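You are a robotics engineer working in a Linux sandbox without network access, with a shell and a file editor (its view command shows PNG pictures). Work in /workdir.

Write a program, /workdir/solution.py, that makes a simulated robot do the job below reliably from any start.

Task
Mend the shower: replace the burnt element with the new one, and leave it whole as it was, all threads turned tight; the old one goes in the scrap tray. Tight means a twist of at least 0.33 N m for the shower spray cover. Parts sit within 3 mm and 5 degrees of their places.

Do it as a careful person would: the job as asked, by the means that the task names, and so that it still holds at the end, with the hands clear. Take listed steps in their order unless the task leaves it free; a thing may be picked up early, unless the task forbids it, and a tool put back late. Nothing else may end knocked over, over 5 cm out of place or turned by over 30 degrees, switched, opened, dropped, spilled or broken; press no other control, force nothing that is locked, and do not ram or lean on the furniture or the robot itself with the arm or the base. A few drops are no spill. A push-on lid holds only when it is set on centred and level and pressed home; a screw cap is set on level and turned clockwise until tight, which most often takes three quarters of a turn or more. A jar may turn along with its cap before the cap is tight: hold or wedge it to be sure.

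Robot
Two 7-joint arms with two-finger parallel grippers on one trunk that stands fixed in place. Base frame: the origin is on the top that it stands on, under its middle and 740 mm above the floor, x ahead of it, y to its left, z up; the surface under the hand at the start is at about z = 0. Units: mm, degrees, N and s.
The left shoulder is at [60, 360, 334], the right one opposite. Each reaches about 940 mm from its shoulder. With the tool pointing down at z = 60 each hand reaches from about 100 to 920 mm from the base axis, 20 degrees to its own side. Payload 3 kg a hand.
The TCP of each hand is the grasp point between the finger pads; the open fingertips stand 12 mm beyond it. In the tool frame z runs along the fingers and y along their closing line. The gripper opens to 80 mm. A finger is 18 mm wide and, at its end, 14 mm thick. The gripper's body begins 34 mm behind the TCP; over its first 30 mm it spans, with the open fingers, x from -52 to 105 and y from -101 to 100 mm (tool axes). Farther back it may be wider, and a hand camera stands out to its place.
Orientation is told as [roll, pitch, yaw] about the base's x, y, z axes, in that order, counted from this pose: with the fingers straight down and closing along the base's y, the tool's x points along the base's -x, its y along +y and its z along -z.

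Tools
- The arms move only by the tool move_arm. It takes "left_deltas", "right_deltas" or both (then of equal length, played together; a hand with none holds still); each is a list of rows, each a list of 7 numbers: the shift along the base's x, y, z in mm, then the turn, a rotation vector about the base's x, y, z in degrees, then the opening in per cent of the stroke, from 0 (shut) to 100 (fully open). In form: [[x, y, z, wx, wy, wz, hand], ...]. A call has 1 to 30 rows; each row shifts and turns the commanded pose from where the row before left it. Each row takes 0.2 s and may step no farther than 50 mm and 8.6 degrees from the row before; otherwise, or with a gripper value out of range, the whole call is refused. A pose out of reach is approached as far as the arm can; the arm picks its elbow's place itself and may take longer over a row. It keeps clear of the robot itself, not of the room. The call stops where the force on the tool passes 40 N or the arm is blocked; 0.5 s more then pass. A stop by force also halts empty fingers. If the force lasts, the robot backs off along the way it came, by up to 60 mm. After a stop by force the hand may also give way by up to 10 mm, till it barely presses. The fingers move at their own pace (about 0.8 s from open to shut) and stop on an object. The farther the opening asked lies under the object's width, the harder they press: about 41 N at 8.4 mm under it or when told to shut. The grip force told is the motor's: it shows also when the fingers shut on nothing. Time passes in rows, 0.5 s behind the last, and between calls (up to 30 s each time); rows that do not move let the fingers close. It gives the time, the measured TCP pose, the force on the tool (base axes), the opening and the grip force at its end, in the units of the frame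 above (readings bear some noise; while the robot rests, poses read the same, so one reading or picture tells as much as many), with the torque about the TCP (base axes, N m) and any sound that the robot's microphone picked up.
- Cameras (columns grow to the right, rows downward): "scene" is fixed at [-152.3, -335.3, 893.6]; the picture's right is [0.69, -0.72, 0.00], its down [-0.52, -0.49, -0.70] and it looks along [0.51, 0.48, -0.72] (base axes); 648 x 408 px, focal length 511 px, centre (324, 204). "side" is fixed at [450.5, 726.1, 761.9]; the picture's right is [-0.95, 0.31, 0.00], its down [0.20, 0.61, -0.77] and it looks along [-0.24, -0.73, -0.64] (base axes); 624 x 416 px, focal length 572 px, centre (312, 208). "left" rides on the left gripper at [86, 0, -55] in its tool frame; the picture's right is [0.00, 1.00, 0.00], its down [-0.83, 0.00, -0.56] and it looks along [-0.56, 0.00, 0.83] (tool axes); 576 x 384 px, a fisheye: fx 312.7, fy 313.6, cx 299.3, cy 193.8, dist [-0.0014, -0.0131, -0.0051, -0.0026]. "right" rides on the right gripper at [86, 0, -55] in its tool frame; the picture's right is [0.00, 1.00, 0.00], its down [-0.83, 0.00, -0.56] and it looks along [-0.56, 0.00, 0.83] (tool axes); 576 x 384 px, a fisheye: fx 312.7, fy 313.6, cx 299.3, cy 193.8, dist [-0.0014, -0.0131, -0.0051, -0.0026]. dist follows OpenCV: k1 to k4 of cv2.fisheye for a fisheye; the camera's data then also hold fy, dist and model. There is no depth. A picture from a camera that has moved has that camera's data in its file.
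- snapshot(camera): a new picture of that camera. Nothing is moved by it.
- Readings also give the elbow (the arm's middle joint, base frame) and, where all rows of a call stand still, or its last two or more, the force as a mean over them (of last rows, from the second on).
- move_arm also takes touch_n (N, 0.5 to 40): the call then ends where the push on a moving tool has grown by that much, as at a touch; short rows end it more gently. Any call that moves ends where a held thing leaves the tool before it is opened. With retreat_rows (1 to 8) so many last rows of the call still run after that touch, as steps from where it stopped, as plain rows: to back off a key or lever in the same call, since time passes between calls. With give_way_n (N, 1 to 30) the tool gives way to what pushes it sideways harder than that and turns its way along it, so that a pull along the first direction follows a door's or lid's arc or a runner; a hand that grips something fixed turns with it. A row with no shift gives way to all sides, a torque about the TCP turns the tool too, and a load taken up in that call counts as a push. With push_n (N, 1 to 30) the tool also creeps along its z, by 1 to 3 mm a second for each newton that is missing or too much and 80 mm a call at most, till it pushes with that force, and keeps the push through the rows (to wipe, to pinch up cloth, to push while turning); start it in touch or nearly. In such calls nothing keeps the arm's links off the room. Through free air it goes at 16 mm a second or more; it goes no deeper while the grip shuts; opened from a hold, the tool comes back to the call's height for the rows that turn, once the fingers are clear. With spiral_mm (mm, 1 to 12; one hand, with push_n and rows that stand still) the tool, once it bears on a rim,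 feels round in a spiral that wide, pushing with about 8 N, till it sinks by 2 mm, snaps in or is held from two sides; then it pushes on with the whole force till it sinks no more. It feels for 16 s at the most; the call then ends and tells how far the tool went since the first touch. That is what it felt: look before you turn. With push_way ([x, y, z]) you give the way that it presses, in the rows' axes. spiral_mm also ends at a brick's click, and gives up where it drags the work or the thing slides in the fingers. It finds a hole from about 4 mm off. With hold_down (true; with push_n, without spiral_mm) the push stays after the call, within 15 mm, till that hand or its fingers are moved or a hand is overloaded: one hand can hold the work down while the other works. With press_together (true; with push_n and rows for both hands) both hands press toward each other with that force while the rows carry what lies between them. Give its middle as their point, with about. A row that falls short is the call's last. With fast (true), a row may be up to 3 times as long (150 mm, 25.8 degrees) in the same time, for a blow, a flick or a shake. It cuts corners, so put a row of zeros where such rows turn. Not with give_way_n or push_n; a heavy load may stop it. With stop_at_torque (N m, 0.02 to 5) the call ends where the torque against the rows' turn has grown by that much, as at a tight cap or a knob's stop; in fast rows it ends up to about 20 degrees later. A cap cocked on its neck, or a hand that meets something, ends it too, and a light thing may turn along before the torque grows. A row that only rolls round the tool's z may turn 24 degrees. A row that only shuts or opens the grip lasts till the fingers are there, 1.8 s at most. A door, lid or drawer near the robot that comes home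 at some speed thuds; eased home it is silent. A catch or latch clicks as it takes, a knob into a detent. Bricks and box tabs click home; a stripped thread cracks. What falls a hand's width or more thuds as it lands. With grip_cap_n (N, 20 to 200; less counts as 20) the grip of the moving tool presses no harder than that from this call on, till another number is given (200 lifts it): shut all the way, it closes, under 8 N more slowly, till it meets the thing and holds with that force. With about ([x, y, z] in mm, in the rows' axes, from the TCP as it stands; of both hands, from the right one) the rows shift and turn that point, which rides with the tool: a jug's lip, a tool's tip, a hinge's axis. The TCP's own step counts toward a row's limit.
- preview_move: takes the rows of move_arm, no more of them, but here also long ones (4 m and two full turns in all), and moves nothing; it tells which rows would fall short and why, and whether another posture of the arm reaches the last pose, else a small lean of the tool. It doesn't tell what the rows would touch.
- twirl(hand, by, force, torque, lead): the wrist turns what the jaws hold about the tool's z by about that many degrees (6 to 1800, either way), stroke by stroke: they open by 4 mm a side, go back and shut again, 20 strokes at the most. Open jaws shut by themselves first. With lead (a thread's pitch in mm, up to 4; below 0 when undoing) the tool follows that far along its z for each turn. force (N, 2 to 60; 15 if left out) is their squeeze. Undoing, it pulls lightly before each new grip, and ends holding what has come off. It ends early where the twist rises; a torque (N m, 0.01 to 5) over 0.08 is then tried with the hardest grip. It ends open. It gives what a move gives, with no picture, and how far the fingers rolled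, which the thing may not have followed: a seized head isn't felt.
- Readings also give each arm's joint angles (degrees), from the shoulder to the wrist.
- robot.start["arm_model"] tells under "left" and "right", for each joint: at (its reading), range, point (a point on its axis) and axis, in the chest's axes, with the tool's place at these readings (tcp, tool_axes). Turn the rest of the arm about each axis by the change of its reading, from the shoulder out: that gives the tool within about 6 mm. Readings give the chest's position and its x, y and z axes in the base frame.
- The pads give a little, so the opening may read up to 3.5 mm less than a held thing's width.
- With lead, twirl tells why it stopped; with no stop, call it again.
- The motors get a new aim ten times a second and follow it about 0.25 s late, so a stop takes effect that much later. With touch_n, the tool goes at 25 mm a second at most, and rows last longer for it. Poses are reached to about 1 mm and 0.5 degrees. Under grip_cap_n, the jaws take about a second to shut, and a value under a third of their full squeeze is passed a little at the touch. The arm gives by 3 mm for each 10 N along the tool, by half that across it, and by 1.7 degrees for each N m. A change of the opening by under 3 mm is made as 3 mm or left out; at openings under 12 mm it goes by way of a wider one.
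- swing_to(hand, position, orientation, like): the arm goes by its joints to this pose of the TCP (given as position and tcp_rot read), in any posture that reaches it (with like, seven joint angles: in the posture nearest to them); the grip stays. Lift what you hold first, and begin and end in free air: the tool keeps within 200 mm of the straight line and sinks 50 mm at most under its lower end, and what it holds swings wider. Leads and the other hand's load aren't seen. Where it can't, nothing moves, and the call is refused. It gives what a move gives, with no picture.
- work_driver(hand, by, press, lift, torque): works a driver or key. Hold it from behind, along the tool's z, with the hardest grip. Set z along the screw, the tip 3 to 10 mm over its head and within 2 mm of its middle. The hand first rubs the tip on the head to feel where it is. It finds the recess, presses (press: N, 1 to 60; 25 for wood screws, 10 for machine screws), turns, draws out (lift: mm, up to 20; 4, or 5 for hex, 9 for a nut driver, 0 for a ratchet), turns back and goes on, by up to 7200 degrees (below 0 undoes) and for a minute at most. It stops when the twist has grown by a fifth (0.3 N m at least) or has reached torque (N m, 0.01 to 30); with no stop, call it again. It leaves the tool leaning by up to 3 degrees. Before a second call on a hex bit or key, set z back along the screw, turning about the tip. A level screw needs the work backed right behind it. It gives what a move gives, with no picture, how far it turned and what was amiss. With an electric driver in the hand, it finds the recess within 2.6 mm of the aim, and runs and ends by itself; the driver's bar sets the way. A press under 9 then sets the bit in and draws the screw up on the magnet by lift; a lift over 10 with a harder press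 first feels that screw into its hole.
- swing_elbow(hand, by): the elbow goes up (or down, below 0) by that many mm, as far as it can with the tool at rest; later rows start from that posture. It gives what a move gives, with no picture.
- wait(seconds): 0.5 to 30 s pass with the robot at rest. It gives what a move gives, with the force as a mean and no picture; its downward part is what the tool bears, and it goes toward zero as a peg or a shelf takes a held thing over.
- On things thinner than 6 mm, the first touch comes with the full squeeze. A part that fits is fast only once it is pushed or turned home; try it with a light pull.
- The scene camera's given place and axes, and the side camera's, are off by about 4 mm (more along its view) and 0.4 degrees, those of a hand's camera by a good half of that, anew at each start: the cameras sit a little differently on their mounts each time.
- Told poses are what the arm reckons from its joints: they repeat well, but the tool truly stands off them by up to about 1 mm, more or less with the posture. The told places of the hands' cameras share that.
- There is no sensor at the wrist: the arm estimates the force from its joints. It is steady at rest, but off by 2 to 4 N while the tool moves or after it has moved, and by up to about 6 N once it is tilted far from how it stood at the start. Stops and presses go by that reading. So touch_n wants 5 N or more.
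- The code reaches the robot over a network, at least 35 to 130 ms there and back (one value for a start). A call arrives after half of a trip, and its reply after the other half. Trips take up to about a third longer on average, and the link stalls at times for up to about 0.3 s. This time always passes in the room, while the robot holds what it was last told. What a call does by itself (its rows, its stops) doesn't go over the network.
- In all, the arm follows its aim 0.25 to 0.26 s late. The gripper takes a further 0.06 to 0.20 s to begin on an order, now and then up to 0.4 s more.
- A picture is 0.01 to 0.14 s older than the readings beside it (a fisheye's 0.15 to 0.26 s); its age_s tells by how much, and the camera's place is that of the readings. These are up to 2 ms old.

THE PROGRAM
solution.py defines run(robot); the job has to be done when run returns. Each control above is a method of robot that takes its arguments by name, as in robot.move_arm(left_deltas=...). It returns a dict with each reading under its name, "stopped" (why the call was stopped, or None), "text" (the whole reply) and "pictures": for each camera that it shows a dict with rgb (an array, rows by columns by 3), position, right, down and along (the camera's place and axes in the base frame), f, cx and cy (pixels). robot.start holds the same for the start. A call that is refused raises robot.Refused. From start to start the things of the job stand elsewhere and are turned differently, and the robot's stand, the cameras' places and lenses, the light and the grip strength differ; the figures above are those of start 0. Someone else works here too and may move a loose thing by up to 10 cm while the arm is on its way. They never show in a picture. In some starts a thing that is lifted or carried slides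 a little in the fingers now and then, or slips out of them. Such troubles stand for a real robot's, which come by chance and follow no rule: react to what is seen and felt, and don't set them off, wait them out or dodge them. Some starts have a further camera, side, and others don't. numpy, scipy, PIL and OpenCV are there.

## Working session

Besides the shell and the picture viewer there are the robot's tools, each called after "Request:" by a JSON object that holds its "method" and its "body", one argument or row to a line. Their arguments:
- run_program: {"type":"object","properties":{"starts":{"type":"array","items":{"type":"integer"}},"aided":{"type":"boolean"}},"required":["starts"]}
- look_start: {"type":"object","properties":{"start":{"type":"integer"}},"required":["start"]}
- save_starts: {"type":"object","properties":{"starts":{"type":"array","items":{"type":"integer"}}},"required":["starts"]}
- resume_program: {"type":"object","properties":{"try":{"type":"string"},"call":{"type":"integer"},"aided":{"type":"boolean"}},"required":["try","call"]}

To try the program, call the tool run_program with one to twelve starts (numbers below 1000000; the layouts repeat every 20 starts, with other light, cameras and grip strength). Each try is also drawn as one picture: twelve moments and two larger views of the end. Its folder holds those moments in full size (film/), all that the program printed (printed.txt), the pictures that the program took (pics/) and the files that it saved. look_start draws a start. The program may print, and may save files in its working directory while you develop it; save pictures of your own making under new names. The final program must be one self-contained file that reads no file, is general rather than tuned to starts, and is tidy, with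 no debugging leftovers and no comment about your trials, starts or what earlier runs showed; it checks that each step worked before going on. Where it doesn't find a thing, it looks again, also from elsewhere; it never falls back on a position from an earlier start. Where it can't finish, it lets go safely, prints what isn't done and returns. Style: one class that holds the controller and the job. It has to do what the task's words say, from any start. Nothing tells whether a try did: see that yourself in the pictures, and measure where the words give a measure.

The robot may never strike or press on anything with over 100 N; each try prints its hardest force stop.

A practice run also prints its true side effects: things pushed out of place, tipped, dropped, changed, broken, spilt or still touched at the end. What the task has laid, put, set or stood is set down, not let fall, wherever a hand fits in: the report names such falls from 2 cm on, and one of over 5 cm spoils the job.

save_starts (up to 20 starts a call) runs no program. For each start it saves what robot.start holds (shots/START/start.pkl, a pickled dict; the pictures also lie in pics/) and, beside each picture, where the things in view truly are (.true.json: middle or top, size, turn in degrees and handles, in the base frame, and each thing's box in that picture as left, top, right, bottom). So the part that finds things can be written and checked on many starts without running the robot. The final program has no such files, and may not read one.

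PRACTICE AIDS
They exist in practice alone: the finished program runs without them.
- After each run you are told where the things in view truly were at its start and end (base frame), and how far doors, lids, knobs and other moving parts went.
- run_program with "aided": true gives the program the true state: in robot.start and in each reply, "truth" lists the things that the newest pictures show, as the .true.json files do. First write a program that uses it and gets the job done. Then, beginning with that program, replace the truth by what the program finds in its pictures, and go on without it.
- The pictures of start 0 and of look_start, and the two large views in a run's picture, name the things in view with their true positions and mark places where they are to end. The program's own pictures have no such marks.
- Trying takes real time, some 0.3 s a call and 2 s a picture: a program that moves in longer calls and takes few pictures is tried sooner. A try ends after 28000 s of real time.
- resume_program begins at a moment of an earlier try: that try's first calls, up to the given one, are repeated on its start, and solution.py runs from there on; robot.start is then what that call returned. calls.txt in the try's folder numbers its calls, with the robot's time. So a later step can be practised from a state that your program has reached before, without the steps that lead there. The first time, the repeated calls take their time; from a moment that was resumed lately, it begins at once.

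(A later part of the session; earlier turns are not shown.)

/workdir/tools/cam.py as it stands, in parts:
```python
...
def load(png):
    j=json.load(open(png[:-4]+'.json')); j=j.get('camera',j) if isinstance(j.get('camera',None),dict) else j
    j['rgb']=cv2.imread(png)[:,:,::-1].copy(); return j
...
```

Request:
{"method": "run_program", "body": {
  "starts": [212,213,214,215,216,217,218,219,220,221,222,223]
}}

```text
start 212: the program ran to its end; ended at 912 s after 584 calls; force stops 0; side effects: none; picture: runs/061_start212/film.png
truly, at the start (base frame, mm): new element middle [56.0, -147.0, 12.0], turned -57.0 degrees; shower spray cover middle [175.0, 0.0, 121.0], turned -90.0 degrees; scrap top [160.0, 185.0, 4.0], turned -90.0 degrees; electric shower leaflet middle [514.0, -91.0, 133.0], turned -98.0 degrees
truly, at the end (base frame, mm): shower strainer middle [175.0, 1.0, 138.0], turned -90.0 degrees; new element middle [175.0, 0.0, 110.0], turned -89.0 degrees; shower spray cover middle [175.0, 0.0, 121.0], turned -51.0 degrees; burnt element middle [169.0, 197.0, 16.0], turned 118.0 degrees; scrap top [160.0, 185.0, 4.0], turned -90.0 degrees
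The shower is mended.

start 213: the program ran to its end; ended at 906 s after 601 calls; force stops 0; side effects: none; picture: runs/061_start213/film.png
truly, at the start (base frame, mm): new element middle [348.0, -38.0, 12.0], turned 109.0 degrees; shower spray cover middle [275.0, 100.0, 121.0], turned -90.0 degrees; scrap top [260.0, 285.0, 4.0], turned -90.0 degrees; electric shower leaflet middle [541.0, 50.0, 133.0], turned -108.0 degrees
truly, at the end (base frame, mm): new element middle [275.0, 100.0, 110.0], turned -91.0 degrees; shower spray cover middle [275.0, 100.0, 121.0], turned -63.0 degrees; burnt element middle [265.0, 297.0, 16.0], turned -36.0 degrees; scrap top [261.0, 285.0, 4.0], turned -90.0 degrees
The shower is mended.

start 214: the program ran to its end; ended at 899 s after 581 calls; force stops 1, the hardest at 40 N; side effects: none; picture: runs/061_start214/film.png
truly, at the start (base frame, mm): new element middle [128.0, -46.0, 12.0], turned 137.0 degrees; shower spray cover middle [225.0, -50.0, 121.0], turned -90.0 degrees; scrap top [210.0, 135.0, 4.0], turned -90.0 degrees; electric shower leaflet middle [507.0, 57.0, 133.0], turned -108.0 degrees
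truly, at the end (base frame, mm): new element middle [225.0, -50.0, 111.0], turned 88.0 degrees; shower spray cover middle [225.0, -50.0, 121.0], turned -31.0 degrees; burnt element middle [221.0, 134.0, 16.0], turned 107.0 degrees; scrap top [210.0, 135.0, 4.0], turned -90.0 degrees
The shower is mended.

start 215: the program ran to its end; ended at 854 s after 590 calls; force stops 0; side effects: none; picture: runs/061_start215/film.png
truly, at the start (base frame, mm): new element middle [169.0, -82.0, 12.0], turned 48.0 degrees; shower spray cover middle [275.0, -50.0, 121.0], turned -90.0 degrees; scrap top [260.0, 135.0, 4.0], turned -90.0 degrees; electric shower leaflet middle [512.0, -117.0, 133.0], turned -97.0 degrees
truly, at the end (base frame, mm): new element middle [275.0, -50.0, 110.0], turned 90.0 degrees; shower spray cover middle [275.0, -50.0, 121.0], turned -40.0 degrees; burnt element middle [265.0, 139.0, 16.0], turned 109.0 degrees; scrap top [260.0, 135.0, 4.0], turned -90.0 degrees
Setback: the cover slipped out of the left hand
The shower is mended.

start 216: the program ran to its end; ended at 704 s after 512 calls; force stops 0; side effects: none; picture: runs/061_start216/film.png
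truly, at the start (base frame, mm): new element middle [306.0, -141.0, 12.0], turned 10.0 degrees; shower spray cover middle [275.0, 0.0, 121.0], turned -90.0 degrees; scrap top [260.0, 185.0, 4.0], turned -90.0 degrees; electric shower leaflet middle [541.0, 107.0, 133.0], turned -97.0 degrees
truly, at the end (base frame, mm): red shower seal middle [275.0, 0.0, 113.0], turned -90.0 degrees; new element middle [275.0, 0.0, 110.0], turned -90.0 degrees; blue heating chamber middle [275.0, 0.0, 113.0], turned -90.0 degrees; shower spray cover middle [275.0, 0.0, 121.0], turned -34.0 degrees; burnt element middle [261.0, 190.0, 16.0], turned 114.0 degrees; scrap top [260.0, 185.0, 4.0], turned -90.0 degrees
The shower is mended.

start 217: the program ran to its end; ended at 907 s after 605 calls; force stops 0; side effects: none; picture: runs/061_start217/film.png
truly, at the start (base frame, mm): new element middle [350.0, -152.0, 21.0], turned 48.0 degrees; shower spray cover middle [275.0, -200.0, 121.0], turned -90.0 degrees; scrap top [260.0, -15.0, 4.0], turned -90.0 degrees; electric shower leaflet middle [598.0, -330.0, 133.0], turned -109.0 degrees; scrap tray middle [260.0, -15.0, 15.0], turned -90.0 degrees
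truly, at the end (base frame, mm): new element middle [275.0, -200.0, 110.0], turned 90.0 degrees; shower spray cover middle [275.0, -200.0, 121.0], turned 160.0 degrees; burnt element middle [268.0, -22.0, 15.0], turned 105.0 degrees; scrap top [260.0, -15.0, 4.0], turned -90.0 degrees; electric shower leaflet middle [598.0, -330.0, 133.0], turned -109.0 degrees
The shower is mended.

start 218: the program ran to its end; ended at 784 s after 549 calls; force stops 0; side effects: none; picture: runs/061_start218/film.png
truly, at the start (base frame, mm): new element middle [261.0, -58.0, 11.0], turned -78.0 degrees; shower spray cover middle [275.0, 50.0, 121.0], turned -90.0 degrees; scrap top [260.0, 235.0, 4.0], turned -90.0 degrees; electric shower leaflet middle [549.0, 165.0, 133.0], turned -74.0 degrees
truly, at the end (base frame, mm): shower strainer middle [275.0, 50.0, 138.0], turned -89.0 degrees; new element middle [275.0, 50.0, 110.0], turned 91.0 degrees; shower spray cover middle [275.0, 50.0, 121.0], turned -39.0 degrees; burnt element middle [274.0, 250.0, 16.0], turned 113.0 degrees; scrap top [260.0, 235.0, 4.0], turned -90.0 degrees
The shower is mended.

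start 219: the program ran to its end; ended at 717 s after 518 calls; force stops 0; side effects: none; picture: runs/061_start219/film.png
truly, at the start (base frame, mm): new element middle [164.0, -174.0, 12.0], turned 169.0 degrees; shower spray cover middle [275.0, 0.0, 121.0], turned -90.0 degrees; scrap top [260.0, 185.0, 4.0], turned -90.0 degrees; electric shower leaflet middle [520.0, 29.0, 133.0], turned -85.0 degrees
truly, at the end (base frame, mm): new element middle [275.0, 0.0, 110.0], turned -90.0 degrees; shower spray cover middle [275.0, 0.0, 121.0], turned -39.0 degrees; burnt element middle [263.0, 187.0, 16.0], turned 113.0 degrees; scrap top [260.0, 185.0, 4.0], turned -90.0 degrees
The shower is mended.

start 220: the program ran to its end; ended at 839 s after 569 calls; force stops 0; side effects: none; picture: runs/061_start220/film.png
truly, at the start (base frame, mm): new element middle [339.0, -185.0, 12.0], turned 160.0 degrees; shower spray cover middle [275.0, 0.0, 121.0], turned -90.0 degrees; scrap top [260.0, 185.0, 4.0], turned -90.0 degrees; electric shower leaflet middle [489.0, -133.0, 133.0], turned -104.0 degrees
truly, at the end (base frame, mm): shower strainer middle [275.0, 0.0, 138.0], turned -91.0 degrees; new element middle [275.0, 0.0, 110.0], turned -92.0 degrees; shower spray cover middle [275.0, 0.0, 121.0], turned -36.0 degrees; burnt element middle [261.0, 192.0, 15.0], turned 114.0 degrees; scrap top [260.0, 185.0, 4.0], turned -90.0 degrees
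The shower is mended.

start 221: the program ran to its end; ended at 1738 s after 1180 calls; force stops 1, the hardest at 40 N; side effects: none; picture: runs/061_start221/film.png
truly, at the start (base frame, mm): new element middle [304.0, -244.0, 12.0], turned -52.0 degrees; shower spray cover middle [275.0, 0.0, 121.0], turned -90.0 degrees; scrap top [260.0, 185.0, 4.0], turned -90.0 degrees; electric shower leaflet middle [604.0, 23.0, 133.0], turned -91.0 degrees; scrap tray middle [260.0, 185.0, 15.0], turned -90.0 degrees
truly, at the end (base frame, mm): red shower seal middle [275.0, 0.0, 113.0], turned 148.0 degrees; shower strainer middle [274.0, -1.0, 144.0], turned -120.0 degrees; new element middle [275.0, 0.0, 110.0], turned 89.0 degrees; blue heating chamber middle [275.0, 0.0, 112.0], turned 148.0 degrees; shower spray cover middle [275.0, 0.0, 123.0], turned 44.0 degrees; burnt element middle [267.0, 187.0, 16.0], turned 112.0 degrees; scrap top [260.0, 185.0, 4.0], turned -90.0 degrees
Setback: the strainer slipped out of the right hand
Setback: the cover is not screwed home
Setback: the cover is not screwed home
Setback: the cover is not screwed home
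Setback: the cover is not screwed home
Setback: the cover is not screwed home
Setback: the cover is not screwed home
Setback: the cover is not screwed home
Setback: the cover is not screwed home
Setback: the cover is not screwed home
Not done: screw on the cover.

start 222: the program ran to its end; ended at 837 s after 557 calls; force stops 0; side effects: none; picture: runs/061_start222/film.png
truly, at the start (base frame, mm): new element middle [202.0, -95.0, 12.0], turned 136.0 degrees; shower spray cover middle [275.0, 0.0, 121.0], turned -90.0 degrees; scrap top [260.0, 185.0, 4.0], turned -90.0 degrees; electric shower leaflet middle [553.0, -60.0, 133.0], turned -107.0 degrees
truly, at the end (base frame, mm): shower strainer middle [275.0, 0.0, 138.0], turned -91.0 degrees; new element middle [275.0, 0.0, 110.0], turned 91.0 degrees; shower spray cover middle [275.0, 0.0, 121.0], turned -40.0 degrees; burnt element middle [272.0, 184.0, 16.0], turned -69.0 degrees; scrap top [260.0, 185.0, 4.0], turned -90.0 degrees
The shower is mended.

start 223: the program ran to its end; ended at 906 s after 586 calls; force stops 0; side effects: none; picture: runs/061_start223/film.png
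truly, at the start (base frame, mm): new element middle [175.0, -62.0, 12.0], turned 70.0 degrees; shower spray cover middle [275.0, 100.0, 121.0], turned -90.0 degrees; scrap top [260.0, 285.0, 4.0], turned -90.0 degrees; electric shower leaflet middle [527.0, 131.0, 133.0], turned -99.0 degrees; scrap tray middle [260.0, 285.0, 15.0], turned -90.0 degrees
truly, at the end (base frame, mm): red shower seal middle [275.0, 100.0, 113.0], turned -90.0 degrees; new element middle [275.0, 100.0, 110.0], turned -89.0 degrees; blue heating chamber middle [275.0, 100.0, 113.0], turned -90.0 degrees; shower spray cover middle [275.0, 100.0, 121.0], turned -58.0 degrees; burnt element middle [267.0, 300.0, 16.0], turned 123.0 degrees; scrap top [260.0, 285.0, 4.0], turned -90.0 degrees
The shower is mended.
```

```bash
cd /workdir; python3 - <<'E'
import json,glob,re,numpy as np
fs=sorted(glob.glob('runs/061_start221/pics/*.json'),key=lambda f:int(re.findall(r'/(\d+)_',f)[-1]))
for f in fs:
    n=int(re.findall(r'/(\d+)_',f)[-1])
    if 60<n:
        j=json.load(open(f)); p=np.array(j['position']); a=np.array(j['along']); print(f.split('/')[-1][:-5],p.round(),end=' | ')
E
```

```text
131_right [ 437. -503.  208.] | 155_right [ 312. -102.  151.] | 159_right [362. -94. 239.] | 163_right [377. -77. 152.] | 191_right [ 526. -358.  195.] | 205_right [260. 184. 239.] | 227_right [260. 184. 239.] | 231_right [285. -44. 214.] | 241_left [ 296. -251.  210.] | 246_left [ 257. -191.  166.] | 256_left [ 376. -188.   70.] | 267_left [420. 245. 261.] | 278_left [420. 269. 287.] | 281_left [420. 270. 287.] | 285_left [420. 270. 287.] | 331_right [ 599. -347.  195.] | 341_right [ 624. -374.  101.] | 350_right [ 503. -383.  102.] | 404_right [ 438. -118.  151.] | 414_right [510. -78.  68.] |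 426_right [ 468. -142.   69.] | 466_right [ 506. -525.  206.] | 477_right [ 402. -449.  113.] | 487_right [ 512. -400.  113.] | 638_right [ 430. -489.  206.] | 647_right [ 400. -451.  113.] | 655_right [ 510. -400.  113.] | 796_right [ 430. -488.  206.] | 806_right [ 399. -450.  113.] | 815_right [ 510. -400.  114.] | 
```

View /workdir/runs/061_start221/film.png

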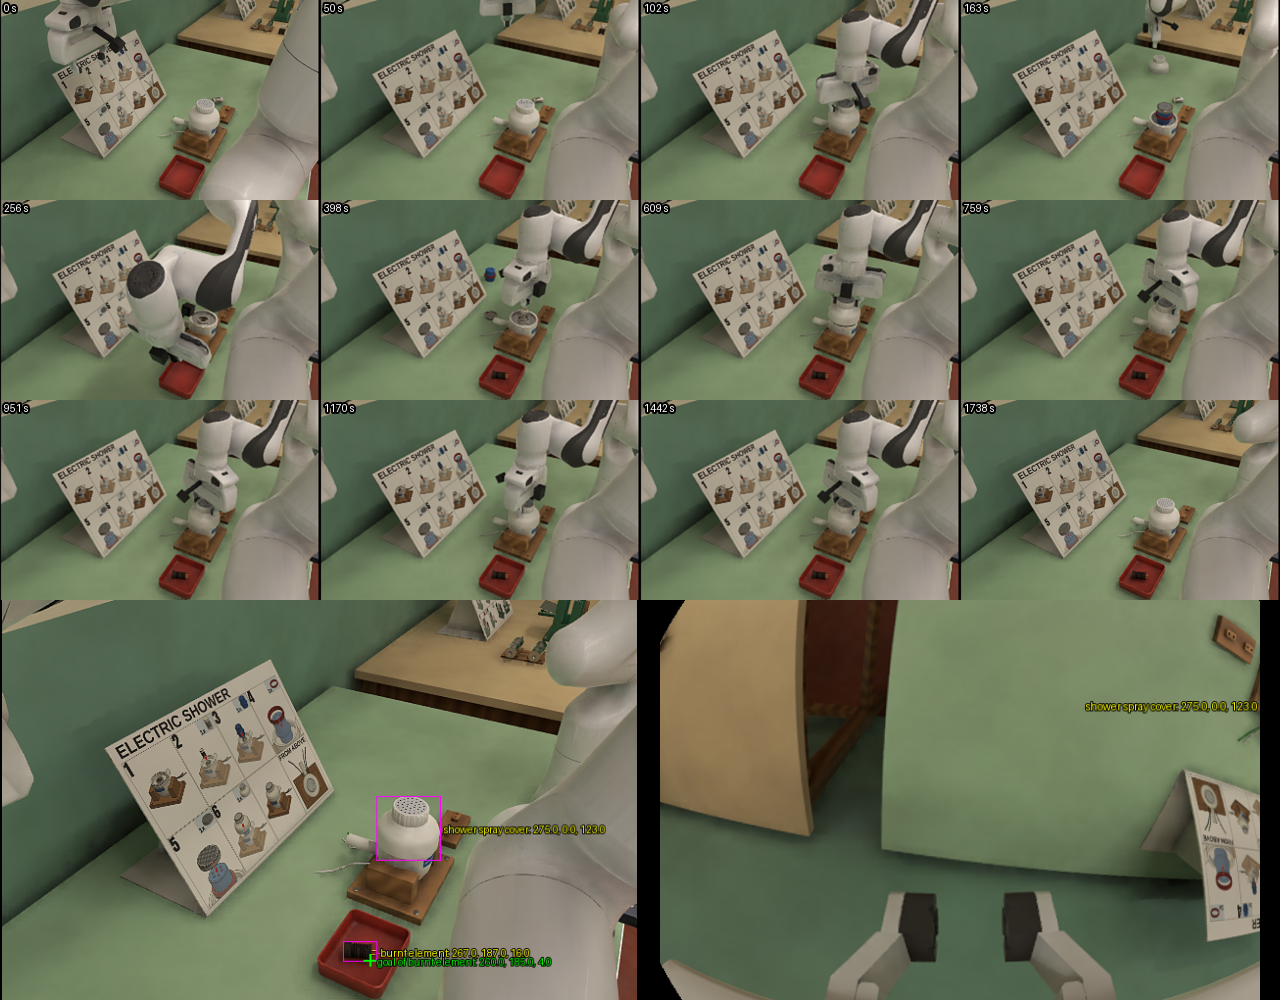

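```bash
cd /workdir; python3 - <<'E'
from PIL import Image, ImageDraw
im=Image.new('RGB',(576*3,384*2))
for i,(r,n) in enumerate([('061_start221',404),('061_start221',414),('061_start221',426)]):
    c=Image.open(f'runs/{r}/pics/{n}_right.png').convert('RGB'); ImageDraw.Draw(c).text((4,4),f'{r} {n}',fill='yellow'); im.paste(c,(i*576,0))
import glob,re,json
fs=sorted(glob.glob('runs/061_start220/pics/*_right.json'),key=lambda f:int(re.findall(r'/(\d+)_',f)[-1]))[-6:-3]
for i,f in enumerate(fs):
    c=Image.open(f[:-4]+'png').convert('RGB'); ImageDraw.Draw(c).text((4,4),f[5:-5],fill='yellow'); im.paste(c,(i*576,384))
im.save('v/p221.png')
S=[212,213,214,215,216,217,218,219,220,222,223]
W,H=420,263
im=Image.new('RGB',(W*4,H*3))
for i,s in enumerate(S):
    f=Image.open(f'runs/061_start{s}/film.png'); w,h=f.size
    c=f.crop((0,600,w//2,h)).resize((W,H)); ImageDraw.Draw(c).text((4,4),str(s),fill='yellow')
    im.paste(c,(i%4*W,i//4*H))
im.save('v/ends061.png')
E
md5sum solution.py runs/060_start200/solution.py runs/061_start223/solution.py
```

```text
60d6180cebad9ae54284b1b216640eba  solution.py
60d6180cebad9ae54284b1b216640eba  runs/060_start200/solution.py
60d6180cebad9ae54284b1b216640eba  runs/061_start223/solution.py
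```

View /workdir/v/p221.png

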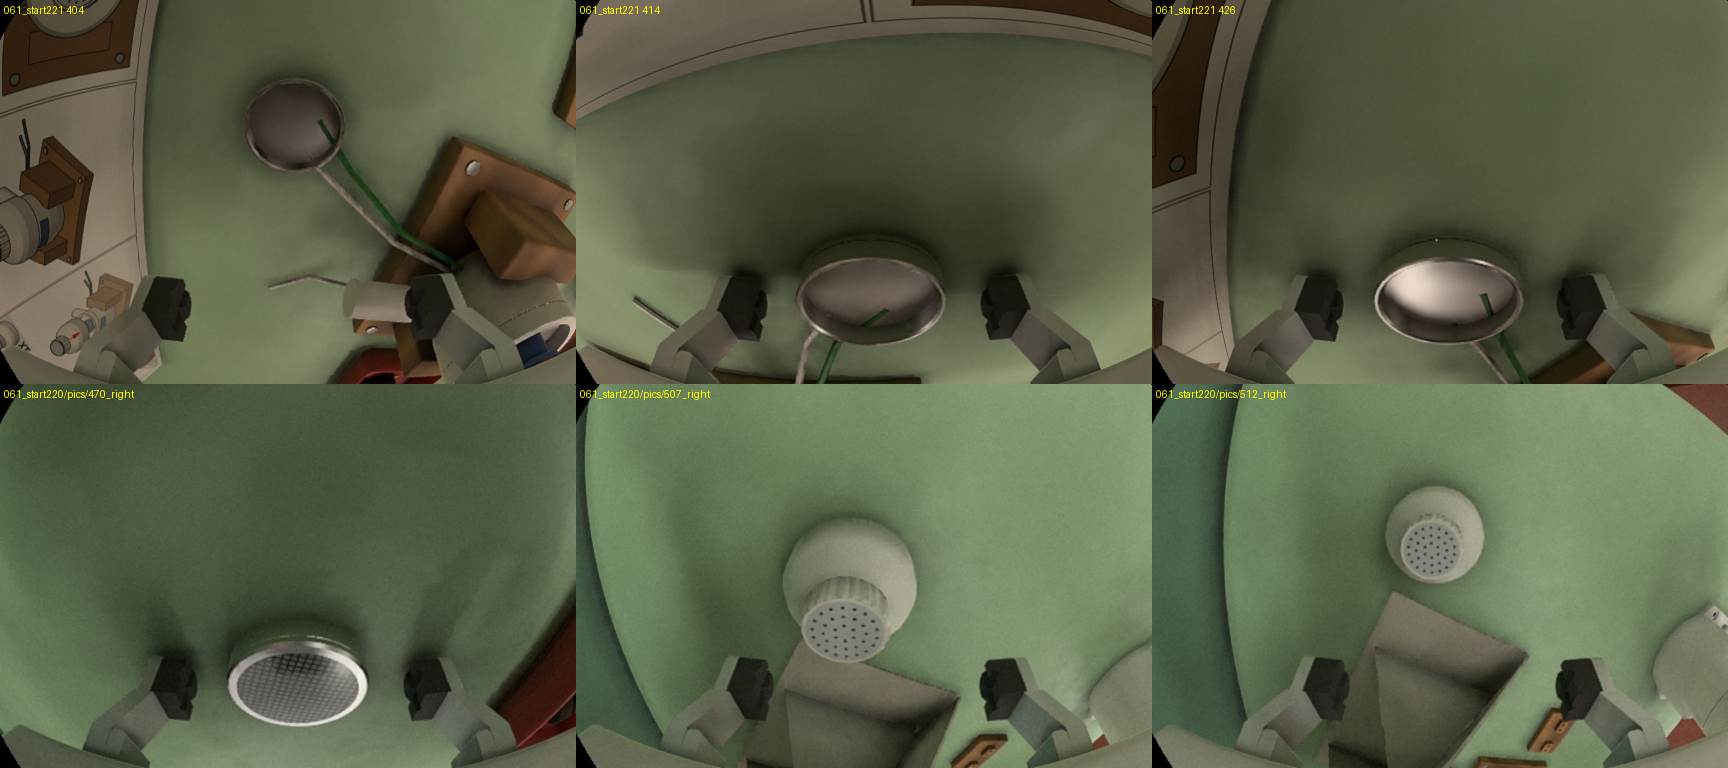

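View /workdir/v/ends061.png

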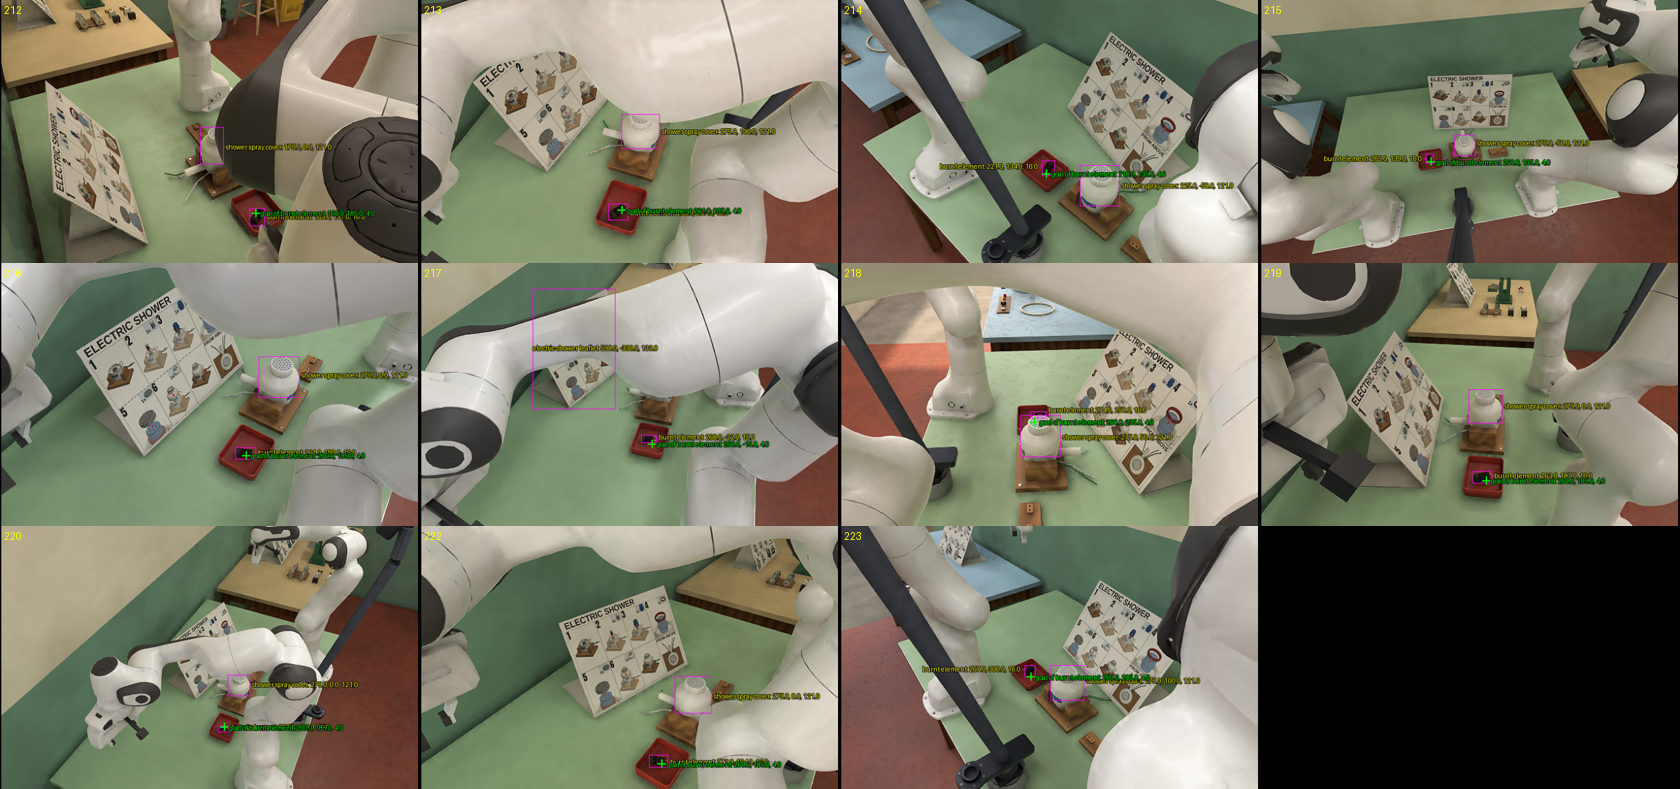

